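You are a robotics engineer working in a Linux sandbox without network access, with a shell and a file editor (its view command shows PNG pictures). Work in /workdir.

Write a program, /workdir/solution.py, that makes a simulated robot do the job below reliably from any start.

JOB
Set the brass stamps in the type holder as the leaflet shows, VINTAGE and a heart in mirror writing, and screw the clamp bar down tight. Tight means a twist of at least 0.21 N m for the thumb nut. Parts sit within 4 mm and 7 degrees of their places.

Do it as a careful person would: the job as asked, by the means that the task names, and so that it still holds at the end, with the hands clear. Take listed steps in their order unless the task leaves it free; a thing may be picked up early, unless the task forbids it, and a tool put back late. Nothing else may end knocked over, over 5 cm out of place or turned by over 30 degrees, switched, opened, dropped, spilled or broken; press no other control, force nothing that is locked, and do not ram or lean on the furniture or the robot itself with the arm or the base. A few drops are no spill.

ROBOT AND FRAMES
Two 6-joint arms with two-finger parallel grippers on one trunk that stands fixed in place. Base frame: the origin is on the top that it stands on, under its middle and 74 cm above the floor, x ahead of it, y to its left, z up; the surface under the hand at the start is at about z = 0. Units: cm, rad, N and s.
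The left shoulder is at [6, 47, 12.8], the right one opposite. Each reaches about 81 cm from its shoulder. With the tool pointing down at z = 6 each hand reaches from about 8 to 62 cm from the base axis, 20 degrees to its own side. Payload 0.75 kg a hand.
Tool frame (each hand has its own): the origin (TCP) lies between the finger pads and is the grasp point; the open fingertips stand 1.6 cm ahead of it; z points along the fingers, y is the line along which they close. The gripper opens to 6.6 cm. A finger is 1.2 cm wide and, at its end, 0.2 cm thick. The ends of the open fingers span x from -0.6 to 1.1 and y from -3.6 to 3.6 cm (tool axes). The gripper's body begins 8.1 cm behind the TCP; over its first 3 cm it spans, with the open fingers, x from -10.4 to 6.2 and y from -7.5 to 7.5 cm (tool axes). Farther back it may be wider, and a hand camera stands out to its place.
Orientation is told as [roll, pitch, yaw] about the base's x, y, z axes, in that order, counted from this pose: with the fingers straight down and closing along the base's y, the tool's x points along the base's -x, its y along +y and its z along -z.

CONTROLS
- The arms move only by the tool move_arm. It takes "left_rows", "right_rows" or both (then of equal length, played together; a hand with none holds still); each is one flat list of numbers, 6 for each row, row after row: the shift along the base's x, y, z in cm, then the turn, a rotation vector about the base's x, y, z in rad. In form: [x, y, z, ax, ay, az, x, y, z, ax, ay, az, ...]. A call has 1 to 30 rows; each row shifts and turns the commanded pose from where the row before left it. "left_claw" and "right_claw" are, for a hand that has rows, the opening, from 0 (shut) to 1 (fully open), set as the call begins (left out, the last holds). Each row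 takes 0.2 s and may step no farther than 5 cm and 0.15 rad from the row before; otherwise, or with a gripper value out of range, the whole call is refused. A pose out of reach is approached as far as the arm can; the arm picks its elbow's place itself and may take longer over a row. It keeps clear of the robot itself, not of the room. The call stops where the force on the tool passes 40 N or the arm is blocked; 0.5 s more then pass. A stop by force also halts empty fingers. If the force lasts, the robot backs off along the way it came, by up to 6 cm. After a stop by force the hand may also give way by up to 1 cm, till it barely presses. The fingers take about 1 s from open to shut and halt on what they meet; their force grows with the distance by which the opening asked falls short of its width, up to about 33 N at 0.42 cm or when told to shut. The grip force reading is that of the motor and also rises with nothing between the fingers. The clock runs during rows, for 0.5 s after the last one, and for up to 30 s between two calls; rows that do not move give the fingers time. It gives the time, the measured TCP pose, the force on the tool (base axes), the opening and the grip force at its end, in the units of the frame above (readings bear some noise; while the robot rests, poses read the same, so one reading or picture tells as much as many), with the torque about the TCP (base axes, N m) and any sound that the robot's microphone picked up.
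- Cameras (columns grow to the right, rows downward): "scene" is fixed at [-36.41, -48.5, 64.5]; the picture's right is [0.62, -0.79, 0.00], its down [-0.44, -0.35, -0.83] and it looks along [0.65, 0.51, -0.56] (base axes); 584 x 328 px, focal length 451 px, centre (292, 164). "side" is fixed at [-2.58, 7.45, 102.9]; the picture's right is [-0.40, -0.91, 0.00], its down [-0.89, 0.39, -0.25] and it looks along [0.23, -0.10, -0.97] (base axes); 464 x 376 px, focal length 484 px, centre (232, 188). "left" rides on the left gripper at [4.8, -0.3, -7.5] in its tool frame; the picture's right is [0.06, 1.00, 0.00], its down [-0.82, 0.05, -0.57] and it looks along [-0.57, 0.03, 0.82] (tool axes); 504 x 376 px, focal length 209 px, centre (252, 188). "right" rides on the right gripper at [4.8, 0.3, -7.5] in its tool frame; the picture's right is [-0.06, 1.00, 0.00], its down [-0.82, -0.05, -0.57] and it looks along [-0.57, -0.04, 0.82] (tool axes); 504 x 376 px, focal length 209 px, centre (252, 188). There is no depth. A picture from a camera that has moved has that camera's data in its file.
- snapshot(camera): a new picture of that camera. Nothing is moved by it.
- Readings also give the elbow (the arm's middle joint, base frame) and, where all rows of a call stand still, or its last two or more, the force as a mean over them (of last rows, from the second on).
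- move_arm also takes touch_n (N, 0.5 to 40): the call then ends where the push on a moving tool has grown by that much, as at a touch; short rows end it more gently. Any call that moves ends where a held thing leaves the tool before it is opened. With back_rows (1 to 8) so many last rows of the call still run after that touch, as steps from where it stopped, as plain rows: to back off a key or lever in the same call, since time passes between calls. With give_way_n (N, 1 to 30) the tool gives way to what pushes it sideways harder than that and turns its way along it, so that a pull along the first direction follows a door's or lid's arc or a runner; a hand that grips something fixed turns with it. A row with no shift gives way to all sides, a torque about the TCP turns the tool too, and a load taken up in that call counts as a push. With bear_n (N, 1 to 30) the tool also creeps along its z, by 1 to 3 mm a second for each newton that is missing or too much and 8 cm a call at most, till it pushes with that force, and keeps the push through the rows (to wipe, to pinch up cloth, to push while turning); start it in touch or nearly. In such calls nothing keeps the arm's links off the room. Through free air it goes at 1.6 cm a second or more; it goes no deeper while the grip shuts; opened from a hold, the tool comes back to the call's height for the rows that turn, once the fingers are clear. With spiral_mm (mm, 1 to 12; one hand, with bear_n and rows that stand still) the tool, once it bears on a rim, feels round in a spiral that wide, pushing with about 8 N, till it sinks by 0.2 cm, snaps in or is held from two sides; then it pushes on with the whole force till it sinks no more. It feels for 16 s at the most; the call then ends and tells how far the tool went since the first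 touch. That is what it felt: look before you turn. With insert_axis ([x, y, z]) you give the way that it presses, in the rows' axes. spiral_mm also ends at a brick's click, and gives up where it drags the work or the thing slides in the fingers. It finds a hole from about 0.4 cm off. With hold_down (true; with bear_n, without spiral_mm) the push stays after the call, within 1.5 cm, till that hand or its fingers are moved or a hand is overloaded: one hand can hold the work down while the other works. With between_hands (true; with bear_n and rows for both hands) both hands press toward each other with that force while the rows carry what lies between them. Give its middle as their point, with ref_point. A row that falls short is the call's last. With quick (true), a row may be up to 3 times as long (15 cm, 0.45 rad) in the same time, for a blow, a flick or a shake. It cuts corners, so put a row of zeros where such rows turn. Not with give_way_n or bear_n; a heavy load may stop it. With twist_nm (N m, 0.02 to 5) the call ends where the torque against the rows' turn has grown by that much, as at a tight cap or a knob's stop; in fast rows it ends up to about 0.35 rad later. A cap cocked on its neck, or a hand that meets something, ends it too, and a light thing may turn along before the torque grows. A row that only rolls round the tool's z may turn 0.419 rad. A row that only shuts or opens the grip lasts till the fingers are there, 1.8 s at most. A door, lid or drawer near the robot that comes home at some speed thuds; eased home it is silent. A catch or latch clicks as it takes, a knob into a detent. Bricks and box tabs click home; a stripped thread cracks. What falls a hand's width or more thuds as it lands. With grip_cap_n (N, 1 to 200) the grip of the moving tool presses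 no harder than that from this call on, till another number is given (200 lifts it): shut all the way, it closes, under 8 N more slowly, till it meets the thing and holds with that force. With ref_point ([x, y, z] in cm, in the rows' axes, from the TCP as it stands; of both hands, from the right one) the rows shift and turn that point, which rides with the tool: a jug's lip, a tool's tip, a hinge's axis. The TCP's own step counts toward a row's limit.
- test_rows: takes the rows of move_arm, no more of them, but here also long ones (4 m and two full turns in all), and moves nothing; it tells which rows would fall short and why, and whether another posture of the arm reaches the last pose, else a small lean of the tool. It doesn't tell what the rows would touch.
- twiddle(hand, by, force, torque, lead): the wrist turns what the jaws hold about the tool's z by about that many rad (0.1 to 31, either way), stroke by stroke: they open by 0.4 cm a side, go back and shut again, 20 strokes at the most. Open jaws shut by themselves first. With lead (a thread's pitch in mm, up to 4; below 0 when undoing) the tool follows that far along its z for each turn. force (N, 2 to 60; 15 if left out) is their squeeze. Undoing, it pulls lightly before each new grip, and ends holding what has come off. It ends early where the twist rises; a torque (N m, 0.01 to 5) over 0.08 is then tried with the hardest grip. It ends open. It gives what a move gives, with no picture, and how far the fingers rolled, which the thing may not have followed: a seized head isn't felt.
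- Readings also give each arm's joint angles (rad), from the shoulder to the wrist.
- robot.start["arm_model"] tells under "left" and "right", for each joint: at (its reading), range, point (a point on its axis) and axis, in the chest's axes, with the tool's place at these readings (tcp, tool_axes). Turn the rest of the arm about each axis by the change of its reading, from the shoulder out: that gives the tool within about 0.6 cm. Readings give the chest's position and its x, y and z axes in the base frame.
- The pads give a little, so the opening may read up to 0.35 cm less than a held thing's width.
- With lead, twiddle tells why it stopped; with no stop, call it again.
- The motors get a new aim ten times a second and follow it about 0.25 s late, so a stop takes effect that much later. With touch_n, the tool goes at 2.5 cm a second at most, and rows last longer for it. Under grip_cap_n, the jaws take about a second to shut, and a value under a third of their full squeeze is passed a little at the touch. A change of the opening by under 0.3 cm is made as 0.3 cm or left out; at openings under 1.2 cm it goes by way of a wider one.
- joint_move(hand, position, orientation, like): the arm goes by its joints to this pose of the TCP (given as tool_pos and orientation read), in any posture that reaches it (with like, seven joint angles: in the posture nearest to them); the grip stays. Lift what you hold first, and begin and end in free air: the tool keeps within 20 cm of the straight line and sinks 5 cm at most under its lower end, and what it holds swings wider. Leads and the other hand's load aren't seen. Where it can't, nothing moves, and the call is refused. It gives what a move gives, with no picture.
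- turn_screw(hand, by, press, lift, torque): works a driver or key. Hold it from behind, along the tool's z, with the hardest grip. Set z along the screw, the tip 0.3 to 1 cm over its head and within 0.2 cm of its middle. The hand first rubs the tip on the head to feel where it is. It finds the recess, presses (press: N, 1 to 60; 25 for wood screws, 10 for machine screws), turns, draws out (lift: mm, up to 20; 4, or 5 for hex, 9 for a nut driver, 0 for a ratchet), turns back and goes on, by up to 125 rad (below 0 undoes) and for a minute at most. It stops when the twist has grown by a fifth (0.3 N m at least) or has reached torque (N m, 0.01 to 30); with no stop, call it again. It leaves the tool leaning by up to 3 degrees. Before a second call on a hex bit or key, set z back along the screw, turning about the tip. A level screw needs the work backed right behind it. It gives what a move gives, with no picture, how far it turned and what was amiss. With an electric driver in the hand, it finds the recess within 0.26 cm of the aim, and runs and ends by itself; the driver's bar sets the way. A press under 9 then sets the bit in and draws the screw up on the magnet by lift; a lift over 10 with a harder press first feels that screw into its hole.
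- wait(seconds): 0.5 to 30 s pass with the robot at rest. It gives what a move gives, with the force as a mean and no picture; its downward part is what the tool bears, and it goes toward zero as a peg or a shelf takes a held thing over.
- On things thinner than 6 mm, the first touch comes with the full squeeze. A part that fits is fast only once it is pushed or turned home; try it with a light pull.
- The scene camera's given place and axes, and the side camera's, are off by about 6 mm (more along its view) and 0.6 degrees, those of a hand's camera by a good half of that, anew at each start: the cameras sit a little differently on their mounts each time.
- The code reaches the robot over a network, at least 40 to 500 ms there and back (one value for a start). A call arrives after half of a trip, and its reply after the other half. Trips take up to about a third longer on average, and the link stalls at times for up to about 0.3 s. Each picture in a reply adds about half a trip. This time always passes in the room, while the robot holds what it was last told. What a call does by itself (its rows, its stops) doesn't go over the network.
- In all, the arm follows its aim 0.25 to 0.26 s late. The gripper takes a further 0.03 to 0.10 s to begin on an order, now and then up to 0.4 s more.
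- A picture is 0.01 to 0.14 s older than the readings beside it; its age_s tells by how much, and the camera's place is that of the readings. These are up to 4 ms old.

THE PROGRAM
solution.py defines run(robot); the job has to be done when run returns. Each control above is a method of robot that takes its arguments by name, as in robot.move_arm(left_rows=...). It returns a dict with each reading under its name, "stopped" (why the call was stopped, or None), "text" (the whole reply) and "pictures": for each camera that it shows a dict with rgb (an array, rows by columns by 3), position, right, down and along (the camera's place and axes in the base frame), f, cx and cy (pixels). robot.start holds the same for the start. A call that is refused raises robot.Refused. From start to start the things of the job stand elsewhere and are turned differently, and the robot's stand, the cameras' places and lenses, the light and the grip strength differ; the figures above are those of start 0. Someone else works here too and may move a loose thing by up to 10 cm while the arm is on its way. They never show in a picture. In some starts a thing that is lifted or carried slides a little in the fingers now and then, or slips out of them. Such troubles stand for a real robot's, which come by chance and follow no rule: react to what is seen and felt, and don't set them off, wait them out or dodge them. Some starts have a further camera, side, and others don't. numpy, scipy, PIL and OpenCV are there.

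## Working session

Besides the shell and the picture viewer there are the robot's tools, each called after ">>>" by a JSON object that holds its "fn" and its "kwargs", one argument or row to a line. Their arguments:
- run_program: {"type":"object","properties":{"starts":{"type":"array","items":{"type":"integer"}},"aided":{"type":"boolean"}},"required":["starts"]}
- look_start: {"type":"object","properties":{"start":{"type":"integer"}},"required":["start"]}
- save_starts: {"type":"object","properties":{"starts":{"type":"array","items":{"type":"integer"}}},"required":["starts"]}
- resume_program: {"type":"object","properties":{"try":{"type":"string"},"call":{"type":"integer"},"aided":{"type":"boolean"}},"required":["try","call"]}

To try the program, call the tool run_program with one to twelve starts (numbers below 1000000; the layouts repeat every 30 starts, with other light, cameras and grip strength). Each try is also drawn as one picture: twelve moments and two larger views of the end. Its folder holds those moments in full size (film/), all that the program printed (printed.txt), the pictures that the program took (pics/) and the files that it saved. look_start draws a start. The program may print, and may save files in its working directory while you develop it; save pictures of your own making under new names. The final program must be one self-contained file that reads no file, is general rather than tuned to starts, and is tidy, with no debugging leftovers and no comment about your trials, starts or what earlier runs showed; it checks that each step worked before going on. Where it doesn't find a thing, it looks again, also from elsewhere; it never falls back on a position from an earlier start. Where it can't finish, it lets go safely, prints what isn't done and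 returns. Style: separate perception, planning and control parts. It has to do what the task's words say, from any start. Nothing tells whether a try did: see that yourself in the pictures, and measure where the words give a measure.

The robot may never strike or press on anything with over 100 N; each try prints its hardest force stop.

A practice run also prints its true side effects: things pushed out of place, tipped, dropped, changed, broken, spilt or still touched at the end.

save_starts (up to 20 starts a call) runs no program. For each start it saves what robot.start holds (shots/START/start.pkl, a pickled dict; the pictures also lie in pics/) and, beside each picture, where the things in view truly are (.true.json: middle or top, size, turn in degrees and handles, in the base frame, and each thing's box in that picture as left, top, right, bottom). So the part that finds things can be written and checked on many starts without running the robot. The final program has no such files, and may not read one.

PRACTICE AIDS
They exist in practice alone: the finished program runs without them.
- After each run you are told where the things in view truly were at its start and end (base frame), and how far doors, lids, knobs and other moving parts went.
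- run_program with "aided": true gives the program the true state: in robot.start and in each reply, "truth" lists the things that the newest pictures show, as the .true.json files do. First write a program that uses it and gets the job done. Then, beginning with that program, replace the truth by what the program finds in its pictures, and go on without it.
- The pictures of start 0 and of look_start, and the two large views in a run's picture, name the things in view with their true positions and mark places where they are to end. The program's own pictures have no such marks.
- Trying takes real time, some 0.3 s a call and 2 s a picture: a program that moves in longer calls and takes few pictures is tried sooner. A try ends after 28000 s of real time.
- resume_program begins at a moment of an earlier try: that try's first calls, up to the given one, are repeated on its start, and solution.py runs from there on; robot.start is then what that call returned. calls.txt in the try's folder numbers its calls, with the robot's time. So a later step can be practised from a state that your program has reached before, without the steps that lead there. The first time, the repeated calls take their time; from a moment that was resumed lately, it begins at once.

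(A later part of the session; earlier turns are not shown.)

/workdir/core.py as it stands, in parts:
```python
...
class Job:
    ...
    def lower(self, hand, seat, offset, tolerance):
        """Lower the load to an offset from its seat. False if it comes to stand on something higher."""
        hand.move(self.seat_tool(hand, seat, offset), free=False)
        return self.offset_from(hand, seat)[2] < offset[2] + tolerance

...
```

>>> {"fn": "run_program", "kwargs": {
  "starts": [450,451,452,453,454,455,456,457,458,459,460,461],
  "aided": true
}}

```text
start 450: the program ran to its end; ended at 955 s after 553 calls; force stops 0; side effects: none; picture: runs/041_start450/film.png
truly, at the start (base frame, cm): type holder middle [21.0, 5.5, 2.6], turned -90.0 degrees; letter v stamp middle [29.6, 20.5, 2.3], turned -176.0 degrees; letter i stamp middle [15.6, -21.8, 2.3], turned -9.0 degrees; letter n stamp middle [28.6, -28.8, 2.3], turned 141.0 degrees; letter t stamp middle [34.6, -13.2, 2.3], turned 75.0 degrees; letter a stamp middle [14.6, -3.0, 2.3], turned -165.0 degrees; letter g stamp middle [36.0, -0.4, 2.3], turned -28.0 degrees; letter e stamp middle [16.0, -25.6, 2.3], turned 12.0 degrees; heart stamp middle [28.0, 11.0, 2.3], turned 102.0 degrees; blue clamp bar middle [35.1, 34.0, 1.1], turned 177.0 degrees; thumb nut middle [39.0, 26.9, 1.2], turned -171.0 degrees; letter h stamp middle [32.5, 14.0, 2.3], turned -90.0 degrees; letter l stamp middle [32.5, -9.5, 2.3], turned -94.0 degrees; leaflet middle [48.5, 2.0, 13.3], turned -90.0 degrees; type board middle [24.0, 2.0, 0.6], turned -90.0 degrees
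truly, at the end (base frame, cm): type holder middle [21.0, 5.5, 2.6], turned -90.0 degrees; letter v stamp middle [21.0, -8.5, 3.7], turned -90.0 degrees; letter i stamp middle [21.0, -6.9, 3.7], turned -90.0 degrees; letter n stamp middle [21.0, -5.4, 3.7], turned 90.0 degrees; letter t stamp middle [21.0, -3.6, 3.7], turned -90.0 degrees; letter a stamp middle [21.0, -1.7, 3.7], turned -90.0 degrees; letter g stamp middle [21.0, 0.6, 3.7], turned -90.0 degrees; letter e stamp middle [21.0, 2.5, 3.7], turned -90.0 degrees; heart stamp middle [21.0, 4.5, 3.7], turned -90.0 degrees; blue clamp bar middle [21.0, 9.6, 3.0], turned -90.0 degrees; thumb nut middle [21.0, 11.0, 4.1], turned 81.0 degrees; letter h stamp middle [32.5, 14.0, 2.3], turned -90.0 degrees; letter l stamp middle [32.5, -9.5, 2.3], turned -94.0 degrees
[282] Setback: the left arm was stopped: stopped in row 4 (left hand): the held thing left the tool; the commanded pose is now the measured one
[344] Setback: the left arm was stopped: stopped in row 5 (left hand): the held thing left the tool; the commanded pose is now the measured one
[553] Done: the line is set and the clamp is tight.

start 451: the program ran to its end; ended at 944 s after 573 calls; force stops 0; side effects: none; picture: runs/041_start451/film.png
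truly, at the start (base frame, cm): type holder middle [20.1, 0.5, 2.6], turned -89.0 degrees; letter v stamp middle [33.2, 4.6, 2.3], turned 176.0 degrees; letter i stamp middle [17.6, -26.1, 2.3], turned 155.0 degrees; letter n stamp middle [11.3, -12.9, 2.3], turned -68.0 degrees; letter t stamp middle [36.1, -24.5, 2.3], turned 1.0 degrees; letter a stamp middle [16.0, -32.7, 2.3], turned -62.0 degrees; letter g stamp middle [31.7, -24.8, 2.3], turned -72.0 degrees; letter e stamp middle [13.4, -18.7, 2.3], turned 152.0 degrees; heart stamp middle [33.7, -10.8, 2.3], turned -89.0 degrees; blue clamp bar middle [37.3, 24.6, 1.4], turned 68.0 degrees; thumb nut middle [29.4, 29.0, 1.3], turned -40.0 degrees; letter h stamp middle [31.4, 9.2, 2.3], turned -89.0 degrees; leaflet middle [48.5, -3.0, 13.3], turned -90.0 degrees; type board middle [23.1, -3.0, 0.6], turned -89.0 degrees; letter l stamp middle [31.8, -14.3, 2.3], turned -93.0 degrees
truly, at the end (base frame, cm): type holder middle [20.1, 0.5, 2.6], turned -89.0 degrees; letter v stamp middle [20.3, -13.5, 3.7], turned -89.0 degrees; letter i stamp middle [20.2, -11.9, 3.7], turned 91.0 degrees; letter n stamp middle [20.2, -10.3, 3.7], turned -89.0 degrees; letter t stamp middle [20.2, -8.6, 3.7], turned -89.0 degrees; letter a stamp middle [20.2, -6.6, 3.7], turned -89.0 degrees; letter g stamp middle [20.1, -4.4, 3.7], turned -89.0 degrees; letter e stamp middle [20.1, -2.5, 3.7], turned -89.0 degrees; heart stamp middle [20.1, -0.5, 3.7], turned -89.0 degrees; blue clamp bar middle [19.9, 4.5, 3.0], turned -89.0 degrees; thumb nut middle [19.9, 6.0, 4.1], turned 51.0 degrees; letter l stamp middle [31.8, -14.3, 2.3], turned -93.0 degrees; leaflet middle [34.9, 84.0, 13.3], turned -90.0 degrees; letter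 h stamp middle [31.4, 9.2, 2.3], turned -89.0 degrees
[137] Setback: the right arm was stopped: stopped in row 15 (right hand): the held thing left the tool; the commanded pose is now the measured one
[261] Setback: A was not gripped as planned
[573] Done: the line is set and the clamp is tight.

start 452: the program ran to its end; ended at 779 s after 475 calls; force stops 0; side effects: none; picture: runs/041_start452/film.png
truly, at the start (base frame, cm): type holder middle [26.0, 0.5, 2.6], turned -90.0 degrees; letter v stamp middle [32.5, 7.8, 2.3], turned 144.0 degrees; letter i stamp middle [25.8, -34.7, 1.2], turned -95.0 degrees; letter n stamp middle [35.9, -31.2, 2.3], turned 159.0 degrees; letter t stamp middle [36.3, -1.6, 2.3], turned 96.0 degrees; letter a stamp middle [15.3, -26.4, 2.3], turned 56.0 degrees; letter g stamp middle [32.9, -14.5, 2.3], turned 5.0 degrees; letter e stamp middle [32.2, -22.0, 2.3], turned 153.0 degrees; heart stamp middle [37.8, 13.2, 2.3], turned 153.0 degrees; blue clamp bar middle [18.1, -4.1, 1.6], turned -112.0 degrees; thumb nut middle [40.5, 29.1, 1.2], turned -37.0 degrees; letter l stamp middle [37.5, -14.5, 2.3], turned -94.0 degrees; letter h stamp middle [37.5, 9.0, 2.3], turned -90.0 degrees; type board middle [29.0, -3.0, 0.6], turned -90.0 degrees; leaflet middle [54.2, -2.2, 13.3], turned -91.0 degrees
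truly, at the end (base frame, cm): type holder middle [25.9, 0.6, 2.6], turned -90.0 degrees; letter v stamp middle [25.9, -13.4, 3.7], turned -90.0 degrees; letter i stamp middle [25.9, -11.8, 3.7], turned 90.0 degrees; letter n stamp middle [26.0, -10.3, 3.7], turned 90.0 degrees; letter t stamp middle [26.0, -8.5, 3.7], turned -90.0 degrees; letter a stamp middle [26.0, -6.6, 3.7], turned -90.0 degrees; letter g stamp middle [25.9, -4.4, 3.7], turned -90.0 degrees; letter e stamp middle [26.0, -2.5, 3.7], turned -90.0 degrees; heart stamp middle [25.9, -0.4, 3.7], turned -90.0 degrees; blue clamp bar middle [25.9, 4.6, 3.0], turned -89.0 degrees; thumb nut middle [25.9, 6.0, 4.1], turned -124.0 degrees; letter l stamp middle [37.5, -14.5, 2.3], turned -94.0 degrees; leaflet middle [39.9, 84.0, 13.3], turned -90.0 degrees; letter h stamp middle [37.5, 9.0, 2.3], turned -90.0 degrees
[475] Done: the line is set and the clamp is tight.

start 453: the program ran to its end; ended at 937 s after 563 calls; force stops 0; side effects: none; picture: runs/041_start453/film.png
truly, at the start (base frame, cm): type holder middle [26.2, 6.2, 2.6], turned -96.0 degrees; letter v stamp middle [43.1, 11.5, 2.3], turned 122.0 degrees; letter i stamp middle [20.0, -13.7, 2.3], turned -3.0 degrees; letter n stamp middle [39.7, -33.9, 2.3], turned 178.0 degrees; letter t stamp middle [37.6, 12.9, 2.3], turned -12.0 degrees; letter a stamp middle [36.0, 2.1, 2.3], turned 167.0 degrees; letter g stamp middle [41.0, -28.1, 2.3], turned 109.0 degrees; letter e stamp middle [22.8, -23.5, 2.3], turned -113.0 degrees; heart stamp middle [43.5, -2.9, 2.3], turned 107.0 degrees; blue clamp bar middle [43.8, 21.7, 1.6], turned 98.0 degrees; thumb nut middle [35.4, -11.5, 1.7], turned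 -43.0 degrees; letter l stamp middle [41.5, -19.1, 2.3], turned -94.0 degrees; type board middle [33.0, -7.7, 0.6], turned -90.0 degrees; letter h stamp middle [41.4, 4.4, 2.3], turned -90.0 degrees; leaflet middle [58.9, -3.7, 13.3], turned -92.0 degrees
truly, at the end (base frame, cm): type holder middle [26.0, 6.2, 2.6], turned -96.0 degrees; letter v stamp middle [24.7, -7.7, 3.7], turned -96.0 degrees; letter i stamp middle [24.8, -6.1, 3.7], turned -96.0 degrees; letter n stamp middle [25.0, -4.6, 3.7], turned 84.0 degrees; letter t stamp middle [25.2, -2.8, 3.7], turned -96.0 degrees; letter a stamp middle [25.3, -0.9, 3.7], turned -96.0 degrees; letter g stamp middle [25.5, 1.3, 3.7], turned -96.0 degrees; letter e stamp middle [25.7, 3.2, 3.7], turned -96.0 degrees; heart stamp middle [25.9, 5.2, 3.7], turned -96.0 degrees; blue clamp bar middle [26.4, 10.2, 3.0], turned -96.0 degrees; thumb nut middle [26.6, 11.7, 4.1], turned -152.0 degrees; letter l stamp middle [41.6, -19.1, 2.3], turned -94.0 degrees; leaflet middle [44.9, 79.0, 13.3], turned -90.0 degrees; type board middle [33.0, -7.7, 0.6], turned -90.0 degrees
[129] Setback: the left arm was stopped: stopped in row 5 (left hand): the held thing left the tool; the commanded pose is now the measured one
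[563] Done: the line is set and the clamp is tight.

start 454: the program ran to its end; ended at 1148 s after 680 calls; force stops 0; side effects: none; picture: runs/041_start454/film.png
truly, at the start (base frame, cm): type holder middle [17.8, 2.7, 2.6], turned -102.0 degrees; letter v stamp middle [38.3, 21.8, 2.3], turned 88.0 degrees; letter i stamp middle [45.5, -24.2, 1.1], turned 81.0 degrees; letter n stamp middle [29.8, -1.6, 2.3], turned 25.0 degrees; letter t stamp middle [33.2, 4.6, 2.3], turned 115.0 degrees; letter a stamp middle [15.3, -19.8, 2.3], turned 83.0 degrees; letter g stamp middle [34.6, -17.2, 2.3], turned -148.0 degrees; letter e stamp middle [26.1, -27.5, 2.3], turned 132.0 degrees; heart stamp middle [34.4, -0.3, 2.3], turned -150.0 degrees; blue clamp bar middle [27.5, 32.8, 1.6], turned -5.0 degrees; thumb nut middle [31.7, 21.0, 1.7], turned 158.0 degrees; letter h stamp middle [37.5, 14.0, 2.3], turned -90.0 degrees; letter l stamp middle [37.5, -9.5, 2.3], turned -94.0 degrees; type board middle [29.0, 2.0, 0.6], turned -90.0 degrees; leaflet middle [53.7, 1.9, 13.3], turned -90.0 degrees
truly, at the end (base frame, cm): type holder middle [17.8, 2.7, 2.6], turned -102.0 degrees; letter v stamp middle [15.0, -11.0, 3.7], turned -102.0 degrees; letter i stamp middle [15.3, -9.5, 3.7], turned 78.0 degrees; letter n stamp middle [15.6, -8.0, 3.7], turned 78.0 degrees; letter t stamp middle [16.0, -6.2, 3.7], turned -102.0 degrees; letter a stamp middle [16.4, -4.4, 3.7], turned -102.0 degrees; letter g stamp middle [16.8, -2.2, 3.7], turned -102.0 degrees; letter e stamp middle [17.2, -0.3, 3.7], turned -102.0 degrees; heart stamp middle [17.6, 1.7, 3.7], turned -101.0 degrees; blue clamp bar middle [18.7, 6.6, 3.0], turned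 -102.0 degrees; thumb nut middle [18.9, 8.0, 4.1], turned 29.0 degrees; letter h stamp middle [37.5, 14.0, 2.3], turned -90.0 degrees; letter l stamp middle [37.5, -9.5, 2.3], turned -94.0 degrees
[328] Setback: the right arm was stopped: stopped in row 7 (right hand): the held thing left the tool; the commanded pose is now the measured one
[680] Done: the line is set and the clamp is tight.

start 455: the program ran to its end; ended at 1077 s after 610 calls; force stops 0; side effects: none; picture: runs/041_start455/film.png
truly, at the start (base frame, cm): type holder middle [14.9, -10.0, 2.6], turned 78.0 degrees; letter v stamp middle [33.0, 15.6, 2.3], turned -171.0 degrees; letter i stamp middle [40.5, -26.9, 2.3], turned 141.0 degrees; letter n stamp middle [46.0, -30.0, 1.1], turned -93.0 degrees; letter t stamp middle [33.4, 6.8, 2.3], turned -60.0 degrees; letter a stamp middle [27.7, -20.0, 2.3], turned 10.0 degrees; letter g stamp middle [33.0, -18.3, 2.3], turned 175.0 degrees; letter e stamp middle [29.1, 0.6, 2.3], turned -55.0 degrees; heart stamp middle [35.8, -4.6, 2.3], turned 140.0 degrees; blue clamp bar middle [30.3, 26.6, 1.6], turned 128.0 degrees; thumb nut middle [22.2, 25.7, 1.7], turned 158.0 degrees; letter l stamp middle [37.5, -14.5, 2.3], turned -94.0 degrees; letter h stamp middle [37.5, 9.0, 2.3], turned -90.0 degrees; leaflet middle [53.5, -3.0, 13.3], turned -90.0 degrees; type board middle [29.0, -3.0, 0.6], turned -90.0 degrees
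truly, at the end (base frame, cm): type holder middle [14.8, -10.0, 2.6], turned 78.0 degrees; letter v stamp middle [17.7, 3.7, 3.7], turned 78.0 degrees; letter i stamp middle [17.5, 2.1, 3.7], turned -102.0 degrees; letter n stamp middle [17.1, 0.7, 3.7], turned 78.0 degrees; letter t stamp middle [16.7, -1.1, 3.7], turned 78.0 degrees; letter a stamp middle [16.3, -3.0, 3.7], turned 78.0 degrees; letter g stamp middle [15.9, -5.1, 3.7], turned 78.0 degrees; letter e stamp middle [15.4, -7.0, 3.7], turned 78.0 degrees; heart stamp middle [15.0, -9.0, 3.7], turned 78.0 degrees; blue clamp bar middle [14.0, -14.0, 3.0], turned 78.0 degrees; thumb nut middle [13.7, -15.3, 4.1], turned -121.0 degrees; letter l stamp middle [37.5, -14.5, 2.3], turned -94.0 degrees; leaflet middle [39.9, 84.0, 13.3], turned -90.0 degrees; letter h stamp middle [37.5, 9.0, 2.3], turned -90.0 degrees
[610] Done: the line is set and the clamp is tight.

start 456: the program ran to its end; ended at 870 s after 556 calls; force stops 0; side effects: none; picture: runs/041_start456/film.png
truly, at the start (base frame, cm): type holder middle [17.3, -2.9, 2.6], turned -91.0 degrees; letter v stamp middle [28.6, -4.6, 2.3], turned -30.0 degrees; letter i stamp middle [11.2, -27.9, 2.3], turned 59.0 degrees; letter n stamp middle [23.8, -13.4, 2.3], turned -108.0 degrees; letter t stamp middle [35.7, 3.3, 2.3], turned -68.0 degrees; letter a stamp middle [37.4, -28.3, 2.3], turned 121.0 degrees; letter g stamp middle [34.7, -19.2, 2.3], turned -39.0 degrees; letter e stamp middle [15.2, -25.3, 2.3], turned -36.0 degrees; heart stamp middle [28.2, 3.9, 2.3], turned 106.0 degrees; blue clamp bar middle [33.3, 28.4, 1.5], turned -21.0 degrees; thumb nut middle [23.1, 18.7, 1.7], turned -156.0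 degrees; letter h stamp middle [32.5, 9.0, 2.3], turned -90.0 degrees; letter l stamp middle [32.5, -14.5, 2.3], turned -94.0 degrees; leaflet middle [48.5, -3.0, 13.3], turned -90.0 degrees; type board middle [24.0, -3.0, 0.6], turned -90.0 degrees
truly, at the end (base frame, cm): type holder middle [17.3, -2.9, 2.6], turned -91.0 degrees; letter v stamp middle [17.0, -16.9, 3.7], turned -91.0 degrees; letter i stamp middle [17.1, -15.3, 3.7], turned -91.0 degrees; letter n stamp middle [17.1, -13.8, 3.7], turned 89.0 degrees; letter t stamp middle [17.1, -12.0, 3.7], turned -91.0 degrees; letter a stamp middle [17.2, -10.1, 3.7], turned -91.0 degrees; letter g stamp middle [17.2, -7.8, 3.7], turned -91.0 degrees; letter e stamp middle [17.3, -5.9, 3.7], turned -91.0 degrees; heart stamp middle [17.3, -3.9, 3.7], turned -91.0 degrees; blue clamp bar middle [17.4, 1.2, 3.0], turned -91.0 degrees; thumb nut middle [17.4, 2.6, 4.1], turned -136.0 degrees; letter l stamp middle [32.5, -14.5, 2.3], turned -94.0 degrees; leaflet middle [34.9, 84.0, 13.3], turned -90.0 degrees; letter h stamp middle [32.5, 9.0, 2.3], turned -90.0 degrees
[556] Done: the line is set and the clamp is tight.

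start 457: the program ran to its end; ended at 970 s after 552 calls; force stops 0; side effects: none; picture: runs/041_start457/film.png
truly, at the start (base frame, cm): type holder middle [16.7, -4.5, 2.6], turned 66.0 degrees; letter v stamp middle [31.4, 2.0, 2.3], turned -90.0 degrees; letter i stamp middle [27.2, -26.6, 2.3], turned 10.0 degrees; letter n stamp middle [23.4, -32.9, 2.3], turned -22.0 degrees; letter t stamp middle [34.4, -9.8, 2.3], turned -78.0 degrees; letter a stamp middle [33.3, -30.2, 2.3], turned -71.0 degrees; letter g stamp middle [31.3, -21.0, 2.3], turned -95.0 degrees; letter e stamp middle [29.1, -32.5, 2.3], turned -23.0 degrees; heart stamp middle [35.7, -18.1, 2.3], turned -91.0 degrees; blue clamp bar middle [26.6, 18.5, 1.6], turned 9.0 degrees; thumb nut middle [19.5, 24.9, 1.7], turned 101.0 degrees; letter h stamp middle [31.9, 8.0, 2.3], turned -90.0 degrees; leaflet middle [49.4, -4.9, 13.3], turned -90.0 degrees; letter l stamp middle [31.8, -15.5, 2.3], turned -95.0 degrees; type board middle [23.4, -4.0, 0.6], turned -90.0 degrees
truly, at the end (base frame, cm): type holder middle [16.8, -4.5, 2.6], turned 66.0 degrees; letter v stamp middle [22.5, 8.3, 3.7], turned 66.0 degrees; letter i stamp middle [21.8, 6.8, 3.7], turned 66.0 degrees; letter n stamp middle [21.2, 5.5, 3.7], turned 66.0 degrees; letter t stamp middle [20.5, 3.8, 3.7], turned 66.0 degrees; letter a stamp middle [19.7, 2.1, 3.7], turned 66.0 degrees; letter g stamp middle [18.8, 0.1, 3.7], turned 66.0 degrees; letter e stamp middle [18.0, -1.7, 3.7], turned 66.0 degrees; heart stamp middle [17.2, -3.6, 3.7], turned 66.0 degrees; blue clamp bar middle [15.1, -8.1, 3.0], turned 66.0 degrees; thumb nut middle [14.5, -9.5, 4.1], turned 81.0 degrees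; letter l stamp middle [31.8, -15.5, 2.3], turned -95.0 degrees; letter h stamp middle [31.9, 8.0, 2.3], turned -90.0 degrees
[552] Done: the line is set and the clamp is tight.

start 458: the program ran to its end; ended at 954 s after 575 calls; force stops 0; side effects: none; picture: runs/041_start458/film.png
truly, at the start (base frame, cm): type holder middle [29.9, -8.0, 2.6], turned 93.0 degrees; letter v stamp middle [41.7, -4.0, 2.3], turned 169.0 degrees; letter i stamp middle [21.6, -20.4, 2.3], turned -140.0 degrees; letter n stamp middle [35.5, -41.3, 0.9], turned 136.0 degrees; letter t stamp middle [42.8, -9.3, 2.3], turned 8.0 degrees; letter a stamp middle [25.5, -38.4, 2.3], turned 47.0 degrees; letter g stamp middle [37.6, -3.6, 2.3], turned -73.0 degrees; letter e stamp middle [36.5, -16.3, 2.3], turned -150.0 degrees; heart stamp middle [38.9, -25.4, 2.3], turned 37.0 degrees; blue clamp bar middle [42.0, 14.5, 1.6], turned -86.0 degrees; thumb nut middle [37.7, 23.8, 1.3], turned -177.0 degrees; letter h stamp middle [42.5, 4.0, 2.3], turned -90.0 degrees; letter l stamp middle [42.5, -19.5, 2.3], turned -94.0 degrees; type board middle [34.0, -8.0, 0.6], turned -90.0 degrees; leaflet middle [58.6, -8.4, 13.3], turned -90.0 degrees
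truly, at the end (base frame, cm): type holder middle [30.0, -7.9, 2.6], turned 93.0 degrees; letter v stamp middle [29.3, 6.0, 3.7], turned 93.0 degrees; letter i stamp middle [29.4, 4.4, 3.7], turned 93.0 degrees; letter n stamp middle [29.4, 2.9, 3.7], turned -87.0 degrees; letter t stamp middle [29.5, 1.1, 3.7], turned 93.0 degrees; letter a stamp middle [29.7, -0.8, 3.7], turned 93.0 degrees; letter g stamp middle [29.8, -3.0, 3.7], turned 93.0 degrees; letter e stamp middle [29.8, -4.9, 3.7], turned 93.0 degrees; heart stamp middle [30.0, -7.0, 3.7], turned 93.0 degrees; blue clamp bar middle [30.2, -12.0, 3.0], turned 93.0 degrees; thumb nut middle [30.3, -13.4, 4.1], turned -40.0 degrees; letter l stamp middle [42.5, -19.5, 2.3], turned -94.0 degrees; type board middle [34.0, -8.0, 0.6], turned -90.0 degrees
[575] Done: the line is set and the clamp is tight.

start 459: the program ran to its end; ended at 969 s after 565 calls; force stops 0; side effects: none; picture: runs/041_start459/film.png
truly, at the start (base frame, cm): type holder middle [18.3, 11.5, 2.6], turned 94.0 degrees; letter v stamp middle [32.8, -4.2, 2.3], turned 112.0 degrees; letter i stamp middle [26.4, -24.5, 2.3], turned -159.0 degrees; letter n stamp middle [26.4, -15.7, 2.3], turned 180.0 degrees; letter t stamp middle [38.9, 1.0, 2.3], turned 88.0 degrees; letter a stamp middle [39.2, -22.2, 2.3], turned 171.0 degrees; letter g stamp middle [39.5, 6.5, 2.3], turned 162.0 degrees; letter e stamp middle [18.5, -21.8, 2.3], turned -158.0 degrees; heart stamp middle [34.8, 8.8, 2.3], turned -122.0 degrees; blue clamp bar middle [36.0, 33.4, 1.5], turned 104.0 degrees; thumb nut middle [34.3, 24.0, 1.7], turned -178.0 degrees; letter l stamp middle [37.5, -9.5, 2.3], turned -94.0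 degrees; type board middle [29.0, 2.0, 0.6], turned -90.0 degrees; leaflet middle [54.1, -0.3, 13.3], turned -90.0 degrees; letter h stamp middle [37.5, 14.0, 2.3], turned -90.0 degrees
truly, at the end (base frame, cm): type holder middle [18.3, 11.5, 2.6], turned 94.0 degrees; letter v stamp middle [17.5, 25.5, 3.7], turned 94.0 degrees; letter i stamp middle [17.5, 23.9, 3.7], turned -86.0 degrees; letter n stamp middle [17.7, 22.4, 3.7], turned 94.0 degrees; letter t stamp middle [17.7, 20.6, 3.7], turned 94.0 degrees; letter a stamp middle [17.9, 18.7, 3.7], turned 94.0 degrees; letter g stamp middle [18.0, 16.5, 3.7], turned 94.0 degrees; letter e stamp middle [18.2, 14.6, 3.7], turned 94.0 degrees; heart stamp middle [18.3, 12.5, 3.7], turned 93.0 degrees; blue clamp bar middle [18.6, 7.6, 3.0], turned 94.0 degrees; thumb nut middle [18.7, 6.1, 4.1], turned 44.0 degrees; letter h stamp middle [37.5, 14.0, 2.3], turned -90.0 degrees; letter l stamp middle [37.5, -9.5, 2.3], turned -94.0 degrees
[410] Setback: the left arm was stopped: stopped in row 5 (left hand): the held thing left the tool; the commanded pose is now the measured one
[565] Done: the line is set and the clamp is tight.

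start 460: the program ran to its end; ended at 936 s after 561 calls; force stops 0; side effects: none; picture: runs/041_start460/film.png
truly, at the start (base frame, cm): type holder middle [21.0, 0.5, 2.6], turned -90.0 degrees; letter v stamp middle [28.7, 11.9, 2.3], turned -103.0 degrees; letter i stamp middle [11.2, -23.6, 2.3], turned -9.0 degrees; letter n stamp middle [16.1, -19.8, 2.3], turned 89.0 degrees; letter t stamp middle [30.2, -1.8, 2.3], turned 77.0 degrees; letter a stamp middle [13.3, -9.9, 2.3], turned 143.0 degrees; letter g stamp middle [32.0, -20.0, 2.3], turned -94.0 degrees; letter e stamp middle [13.2, 2.4, 2.3], turned 124.0 degrees; heart stamp middle [27.8, -8.9, 2.3], turned -73.0 degrees; blue clamp bar middle [13.2, 10.8, 1.6], turned 63.0 degrees; thumb nut middle [27.6, 26.6, 1.7], turned -31.0 degrees; letter l stamp middle [32.5, -14.5, 2.3], turned -94.0 degrees; letter h stamp middle [32.5, 9.0, 2.3], turned -90.0 degrees; leaflet middle [48.5, -3.0, 13.3], turned -90.0 degrees; type board middle [24.0, -3.0, 0.6], turned -90.0 degrees
truly, at the end (base frame, cm): type holder middle [21.0, 0.5, 2.6], turned -90.0 degrees; letter v stamp middle [20.9, -13.5, 3.7], turned -90.0 degrees; letter i stamp middle [20.9, -11.9, 3.7], turned -90.0 degrees; letter n stamp middle [20.9, -10.4, 3.7], turned -90.0 degrees; letter t stamp middle [20.9, -8.6, 3.7], turned -90.0 degrees; letter a stamp middle [20.9, -6.7, 3.7], turned -90.0 degrees; letter g stamp middle [20.9, -4.4, 3.7], turned -90.0 degrees; letter e stamp middle [20.9, -2.5, 3.7], turned -90.0 degrees; heart stamp middle [20.9, -0.5, 3.7], turned -90.0 degrees; blue clamp bar middle [20.9, 4.5, 3.0], turned -90.0 degrees; thumb nut middle [21.0, 6.0, 4.1], turned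 -161.0 degrees; letter l stamp middle [32.5, -14.5, 2.3], turned -94.0 degrees; leaflet middle [34.9, 84.0, 13.3], turned -90.0 degrees; letter h stamp middle [32.5, 9.0, 2.3], turned -90.0 degrees
[304] Setback: the right arm was stopped: stopped in row 4 (right hand): the held thing left the tool; the commanded pose is now the measured one
[561] Done: the line is set and the clamp is tight.

start 461: the program ran to its end; ended at 1046 s after 573 calls; force stops 0; side effects: none; picture: runs/041_start461/film.png
truly, at the start (base frame, cm): type holder middle [26.0, 10.5, 2.6], turned -90.0 degrees; letter v stamp middle [33.3, -3.1, 2.3], turned -158.0 degrees; letter i stamp middle [25.3, -21.2, 2.3], turned -168.0 degrees; letter n stamp middle [15.7, -4.7, 2.3], turned -97.0 degrees; letter t stamp middle [40.5, -0.5, 2.3], turned 4.0 degrees; letter a stamp middle [45.0, -20.7, 1.1], turned 69.0 degrees; letter g stamp middle [40.0, -12.1, 2.3], turned 135.0 degrees; letter e stamp middle [20.1, -19.0, 2.3], turned -114.0 degrees; heart stamp middle [33.7, 6.6, 2.3], turned -41.0 degrees; blue clamp bar middle [26.9, 33.4, 1.6], turned 161.0 degrees; thumb nut middle [38.8, 39.1, 1.2], turned 29.0 degrees; letter h stamp middle [37.5, 19.0, 2.3], turned -90.0 degrees; letter l stamp middle [37.5, -4.5, 2.3], turned -94.0 degrees; type board middle [29.0, 7.0, 0.6], turned -90.0 degrees; leaflet middle [53.5, 7.0, 13.3], turned -90.0 degrees
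truly, at the end (base frame, cm): type holder middle [26.0, 10.5, 2.6], turned -90.0 degrees; letter v stamp middle [26.0, -3.5, 3.7], turned -90.0 degrees; letter i stamp middle [26.0, -1.9, 3.7], turned 90.0 degrees; letter n stamp middle [26.0, -0.4, 3.7], turned 90.0 degrees; letter t stamp middle [26.0, 1.4, 3.7], turned -90.0 degrees; letter a stamp middle [26.0, 3.3, 3.7], turned -90.0 degrees; letter g stamp middle [26.0, 5.6, 3.7], turned -90.0 degrees; letter e stamp middle [26.0, 7.5, 3.7], turned -90.0 degrees; heart stamp middle [26.0, 9.5, 3.7], turned -90.0 degrees; blue clamp bar middle [26.1, 14.5, 3.0], turned -90.0 degrees; thumb nut middle [26.1, 16.0, 4.1], turned -42.0 degrees; letter h stamp middle [37.5, 19.0, 2.3], turned -90.0 degrees; type board middle [29.0, 7.0, 0.6], turned -90.0 degrees
[337] Setback: the left arm was stopped: stopped in row 4 (left hand): the held thing left the tool; the commanded pose is now the measured one
[573] Done: the line is set and the clamp is tight.
```

```bash
cd /workdir && ./py tmp/h4.py 'runs/041*'; for f in runs/041*; do echo $f lowerFalse $(grep -c "lower.*False" $f/trace.txt) trackFalse $(grep -c "track False" $f/trace.txt) $(grep gently $f/trace.txt | awk '{print $3":"$4}' | tail -3); done; grep "lower.*False" runs/041*/trace.txt | cut -c1-150; for f in runs/04[01]*; do grep -B4 "held thing left" $f/trace.txt | grep -v "confirm\|^--" | cut -c1-110 | sed "s|^|${f#runs/} |"; done; awk '$1>=245 && $1<=280' runs/041_start451/trace.txt | cut -c1-150
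```

```text
-62 041458 [ 0.05  0.05 -0.00] 0.6 29.9
-22 041455 [ 0.03  0.00  0.08] 2.2 33.5
-11 041457 [-0.00  0.01  0.17] -0.1 35.4
-10 041456 [ 0.13 -0.05  0.03] -0.5 34.4
-6 041460 [ 0.09  0.03  0.09] 0.8 30.4
-3 041450 [ 0.06 -0.06  0.05] -2.2 30.0
-2 041451 [-0.02 -0.07  0.02] 1.7 29.9
1 041452 [ 0.06  0.01  0.04] -0.8 30.0
7 041454 [ 0.08 -0.00  0.02] 0.9 29.8
8 041461 [ 0.04  0.03  0.10] -1.2 30.4
11 041453 [ 0.11  0.02  0.14] -1.5 31.6
169 041459 [ 0.02 -0.06  0.05] -2.5 30.0
12 [ 0.05 -0.01  0.07] [ 0.04  0.04  0.05]
runs/041_start450 lowerFalse 0 trackFalse 0 26.9:0.033 30.0:0.305
runs/041_start451 lowerFalse 0 trackFalse 0 26.9:0.045 29.9:0.297
runs/041_start452 lowerFalse 0 trackFalse 0 26.9:0.057 30.0:0.353
runs/041_start453 lowerFalse 0 trackFalse 0 27.0:0.052 31.6:0.337
runs/041_start454 lowerFalse 0 trackFalse 0 26.9:0.037 29.8:0.327
runs/041_start455 lowerFalse 0 trackFalse 0 26.9:0.043 32.2:0.033 33.5:0.317
runs/041_start456 lowerFalse 0 trackFalse 0 27.0:0.043 32.4:0.035 34.4:0.313
runs/041_start457 lowerFalse 0 trackFalse 0 27.0:0.027 32.4:0.033 35.4:0.293
runs/041_start458 lowerFalse 0 trackFalse 1 26.8:0.027 29.9:0.330
runs/041_start459 lowerFalse 0 trackFalse 0 26.9:0.050 30.0:0.347
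runs/041_start460 lowerFalse 0 trackFalse 0 27.0:0.043 30.4:0.253 31.0:0.280
runs/041_start461 lowerFalse 0 trackFalse 0 27.1:0.037 30.4:0.322
040_start419  187    release [9.24 0.05 2.65] yaw 0 tilt 0 F [-2.0, 7.1, -0.4]
040_start419  190    check T [9.21 0.03 2.53] yaw -0 tilt 0 | true [9.1 0. ] z 2.58 yaw 0 tilt 0
040_start419  192 PICK A right [ 15.19 -11.15   2.31] yaw -113 tilt 0 lean 0 open 4.0 cost 0.0 -> seat
040_start419  202    held [0.2  0.   1.54] want [0.27 0.   1.6 ] w 2.13 f 33.4
040_start419  203 !!!! Setback: the right arm was stopped: stopped in row 7 (right hand): the held thing left the tool; the
040_start433  201    lower (-0.45, 0, 0.05) at [-0.47  0.    0.13] True F [-0.1, 1.2, 0.7]
040_start433  202    release [ 7.12 -0.06  2.62] yaw 0 tilt 0 F [3.9, 9.8, -2.4]
040_start433  205    check A [ 7.17 -0.02  2.53] yaw 0 tilt 0 | true [7.2 0. ] z 2.58 yaw 0 tilt 0
040_start433  205 PICK G right [ 40.18 -15.09   2.3 ] yaw -120 tilt 0 lean 0 open 4.0 cost 0.1 -> seat
040_start433  212 !!!! Setback: the right arm was stopped: stopped in row 4 (right hand): the held thing left the tool; the
040_start447  177       in hand True fit [ 0.06 -0.   -0.43] sup 0.93  
040_start447  178    release [15.57 -9.41  1.22] yaw -11 tilt 0 F [0.7, -1.0, 4.0]
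040_start447  181    check T [15.61 -9.42  1.15] yaw -11 tilt 0 | true [15.54 -9.46] z 1.18 yaw -11 tilt 0
040_start447  181 PICK T right [26.89 -0.01  2.27] yaw 77 tilt 0 lean 0 open 4.0 cost 0.0 -> seat
040_start447  188 !!!! Setback: the right arm was stopped: stopped in row 4 (right hand): the held thing left the tool; the
040_start447  348    review heart [ 1.03 -0.04  2.58] yaw 0 tilt 0 | true [ 1.   -0.07] z 2.58 yaw -0 tilt 0
040_start447  349 PICK bar left [34.59 29.63  1.76] yaw -134 tilt 6 lean 6 open 4.0 cost 2.4 -> [30.   -3.    1.62] yaw 136
040_start447  360 !!!! Setback: the left arm was stopped: stopped in row 5 (left hand): the held thing left the tool; the c
040_start448  166    release [12.47  0.01  2.69] yaw 0 tilt 0 F [1.1, 4.0, -1.1]
040_start448  169    check I [12.45  0.03  2.53] yaw 0 tilt 0 | true [12.4  0. ] z 2.58 yaw 180 tilt 0
040_start448  169 PICK N right [11.44 -8.56  2.31] yaw -156 tilt 0 lean 0 open 4.0 cost 0.4 -> seat
040_start448  176    held [ 0.38 -0.    1.53] want [0.32 0.   1.6 ] w 2.11 f 33.1
040_start448  177 !!!! Setback: the right arm was stopped: stopped in row 11 (right hand): the held thing left the tool; th
041_start450  270    lower (-0.45, 0, 0.05) at [-0.46 -0.04 -0.01] True F [-0.1, 1.4, 0.3]
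041_start450  271    release [ 3.08 -0.03  2.54] yaw 0 tilt 0 F [1.5, 8.3, -1.5]
041_start450  274    check E [ 3.05 -0.02  2.53] yaw -0 tilt 0 | true [3. 0.] z 2.58 yaw 0 tilt 0
041_start450  275 PICK heart left [27.75 11.02  2.3 ] yaw 102 tilt 0 lean 0 open 4.0 cost 0.0 -> seat
041_start450  282 !!!! Setback: the left arm was stopped: stopped in row 4 (left hand): the held thing left the tool; the c
041_start450  330    review heart [ 1.   -0.01  2.6 ] yaw -0 tilt 0 | true [1. 0.] z 2.58 yaw 0 tilt 0
041_start450  330 PICK bar left [34.81 34.06  1.03] yaw 177 tilt 37 lean 37 open 3.1 cost 2.5 -> seat
041_start450  344 !!!! Setback: the left arm was stopped: stopped in row 5 (left hand): the held thing left the tool; the c
041_start451  124    release [0.42 9.84 1.16] yaw -95 tilt 0 F [0.7, -1.3, 1.8]
041_start451  127    check V [0.56 9.83 1.15] yaw -95 tilt 0 | true [0.77 9.79] z 1.18 yaw -95 tilt 0
041_start451  128 PICK V right [29.92 -0.02  2.27] yaw 176 tilt 0 lean 0 open 4.0 cost 0.1 -> seat
041_start451  136    held [ 0.26 -0.    1.21] want [0.27 0.   1.6 ] w 2.11 f 32.9
041_start451  137 !!!! Setback: the right arm was stopped: stopped in row 15 (right hand): the held thing left the tool; th
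041_start453  108       [42.75 11.51  2.31] yaw 122 tilt 0 | V [-7.15 16.12  1.19] yaw -142 tilt 0 | true [-7.04 16.25] z 1
041_start453  119 inspected [ 19.88 -13.62   1.82] sought [] unknown []
041_start453  119       [ 19.64 -13.68   2.31] yaw -3 tilt 0 | I [20.45 -3.93  1.19] yaw 94 tilt 0 | true [20.44 -4.09] z 1
041_start453  120 PICK V left [42.75 11.51  2.31] yaw 122 tilt 0 lean 10 open 4.0 cost 0.7 -> [13.    0.    1.15] yaw 32 ti
041_start453  129 !!!! Setback: the left arm was stopped: stopped in row 5 (left hand): the held thing left the tool; the c
041_start454  309    release [ 9.32 -0.01  2.62] yaw -0 tilt 0 F [-2.5, 10.3, -0.7]
041_start454  312    check T [9.23 0.02 2.53] yaw 0 tilt 0 | true [9.08 0.09] z 2.58 yaw 1 tilt 0
041_start454  313 PICK A right [ 14.78 -19.94   2.33] yaw 82 tilt 0 lean 0 open 4.0 cost 0.1 -> [26.   -2.    2.27] yaw 112
041_start454  327    held [0.3  0.   1.19] want [0.27 0.   1.2 ] w 2.05 f 32.9
041_start454  328 !!!! Setback: the right arm was stopped: stopped in row 7 (right hand): the held thing left the tool; the
041_start459  402    check bar [-4.03 -0.02  1.88] yaw 0 tilt 0 | true [-3.91 -0.03] z 1.88 yaw -0 tilt 0
041_start459  402 PICK nut left [33.9  24.33  1.73] yaw -44 tilt 0 lean 0 open 4.8 cost 0.2 -> seat
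041_start459  410 !!!! Setback: the left arm was stopped: stopped in row 5 (left hand): the held thing left the tool; the c
041_start460  288    lower (-0.45, 0, 0.05) at [-0.41  0.01  0.08] True F [0.6, 0.8, 4.9]
041_start460  289    release [ 3.04 -0.05  2.64] yaw 0 tilt 0 F [2.0, 7.1, -1.7]
041_start460  292    check E [ 3.05 -0.05  2.53] yaw -0 tilt 0 | true [3. 0.] z 2.58 yaw 0 tilt 0
041_start460  292 PICK heart right [28.   -8.91  2.3 ] yaw -73 tilt 0 lean 0 open 4.0 cost 0.1 -> seat
041_start460  304 !!!! Setback: the right arm was stopped: stopped in row 4 (right hand): the held thing left the tool; the
041_start461  324       in hand True fit [-0.    0.    0.03] sup 0.92  
041_start461  325    release [ 8.66 13.07  1.09] yaw -25 tilt 0 F [1.6, 1.4, 6.9]
041_start461  328    check E [ 8.67 13.09  1.15] yaw -24 tilt 0 | true [ 8.7 13.1] z 1.18 yaw -24 tilt 0
041_start461  329 PICK E left [38.07  1.9   2.27] yaw -114 tilt 0 lean 0 open 4.0 cost 0.5 -> seat
041_start461  337 !!!! Setback: the left arm was stopped: stopped in row 4 (left hand): the held thing left the tool; the c
 245       in hand True fit [ 0.06 -0.05  0.2 ] sup 0.53  wide 0.58
 249    lined [ 0.01 -0.    0.02]
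 250    lower (-0.45, 0, 0.05) at [-0.4  -0.04  0.11] True F [1.6, 0.7, 0.1]
 251    release [ 7.14 -0.07  2.63] yaw 0 tilt 1 F [1.2, 6.7, -2.5]
 254    check A [ 7.18 -0.03  2.53] yaw 10 tilt 0 | true [ 7.2  -0.03] z 2.58 yaw -90 tilt 0
 254 PICK A right [20.2  -6.42  3.65] yaw -79 tilt 0 lean 0 open 4.0 cost 0.9 -> seat
 261 !!!! Setback: A was not gripped as planned
 272 inspected [20.2  -6.42  3.65] sought [] unknown []
 272       [ 20.27 -10.15   3.71] yaw -89 tilt 0 | N [10.87 -0.01  2.59] yaw -0 tilt 0 | true [10.9  -0.09] z 2.58 yaw 0 tilt 0
 272       [20.3  -8.35  3.69] yaw -89 tilt 0 | T [9.08 0.06 2.57] yaw -0 tilt 0 | true [9.1  0.04] z 2.58 yaw 0 tilt 0
 272       [20.18 -6.4   3.7 ] yaw -179 tilt 0 | A [ 7.12 -0.03  2.58] yaw -90 tilt 0 | true [ 7.2  -0.03] z 2.58 yaw -90 tilt 0
 272 PICK A right [20.18 -6.4   3.7 ] yaw -179 tilt 0 lean 0 open 4.0 cost 0.7 -> [30.    0.    2.27] yaw 121 tilt 0
```

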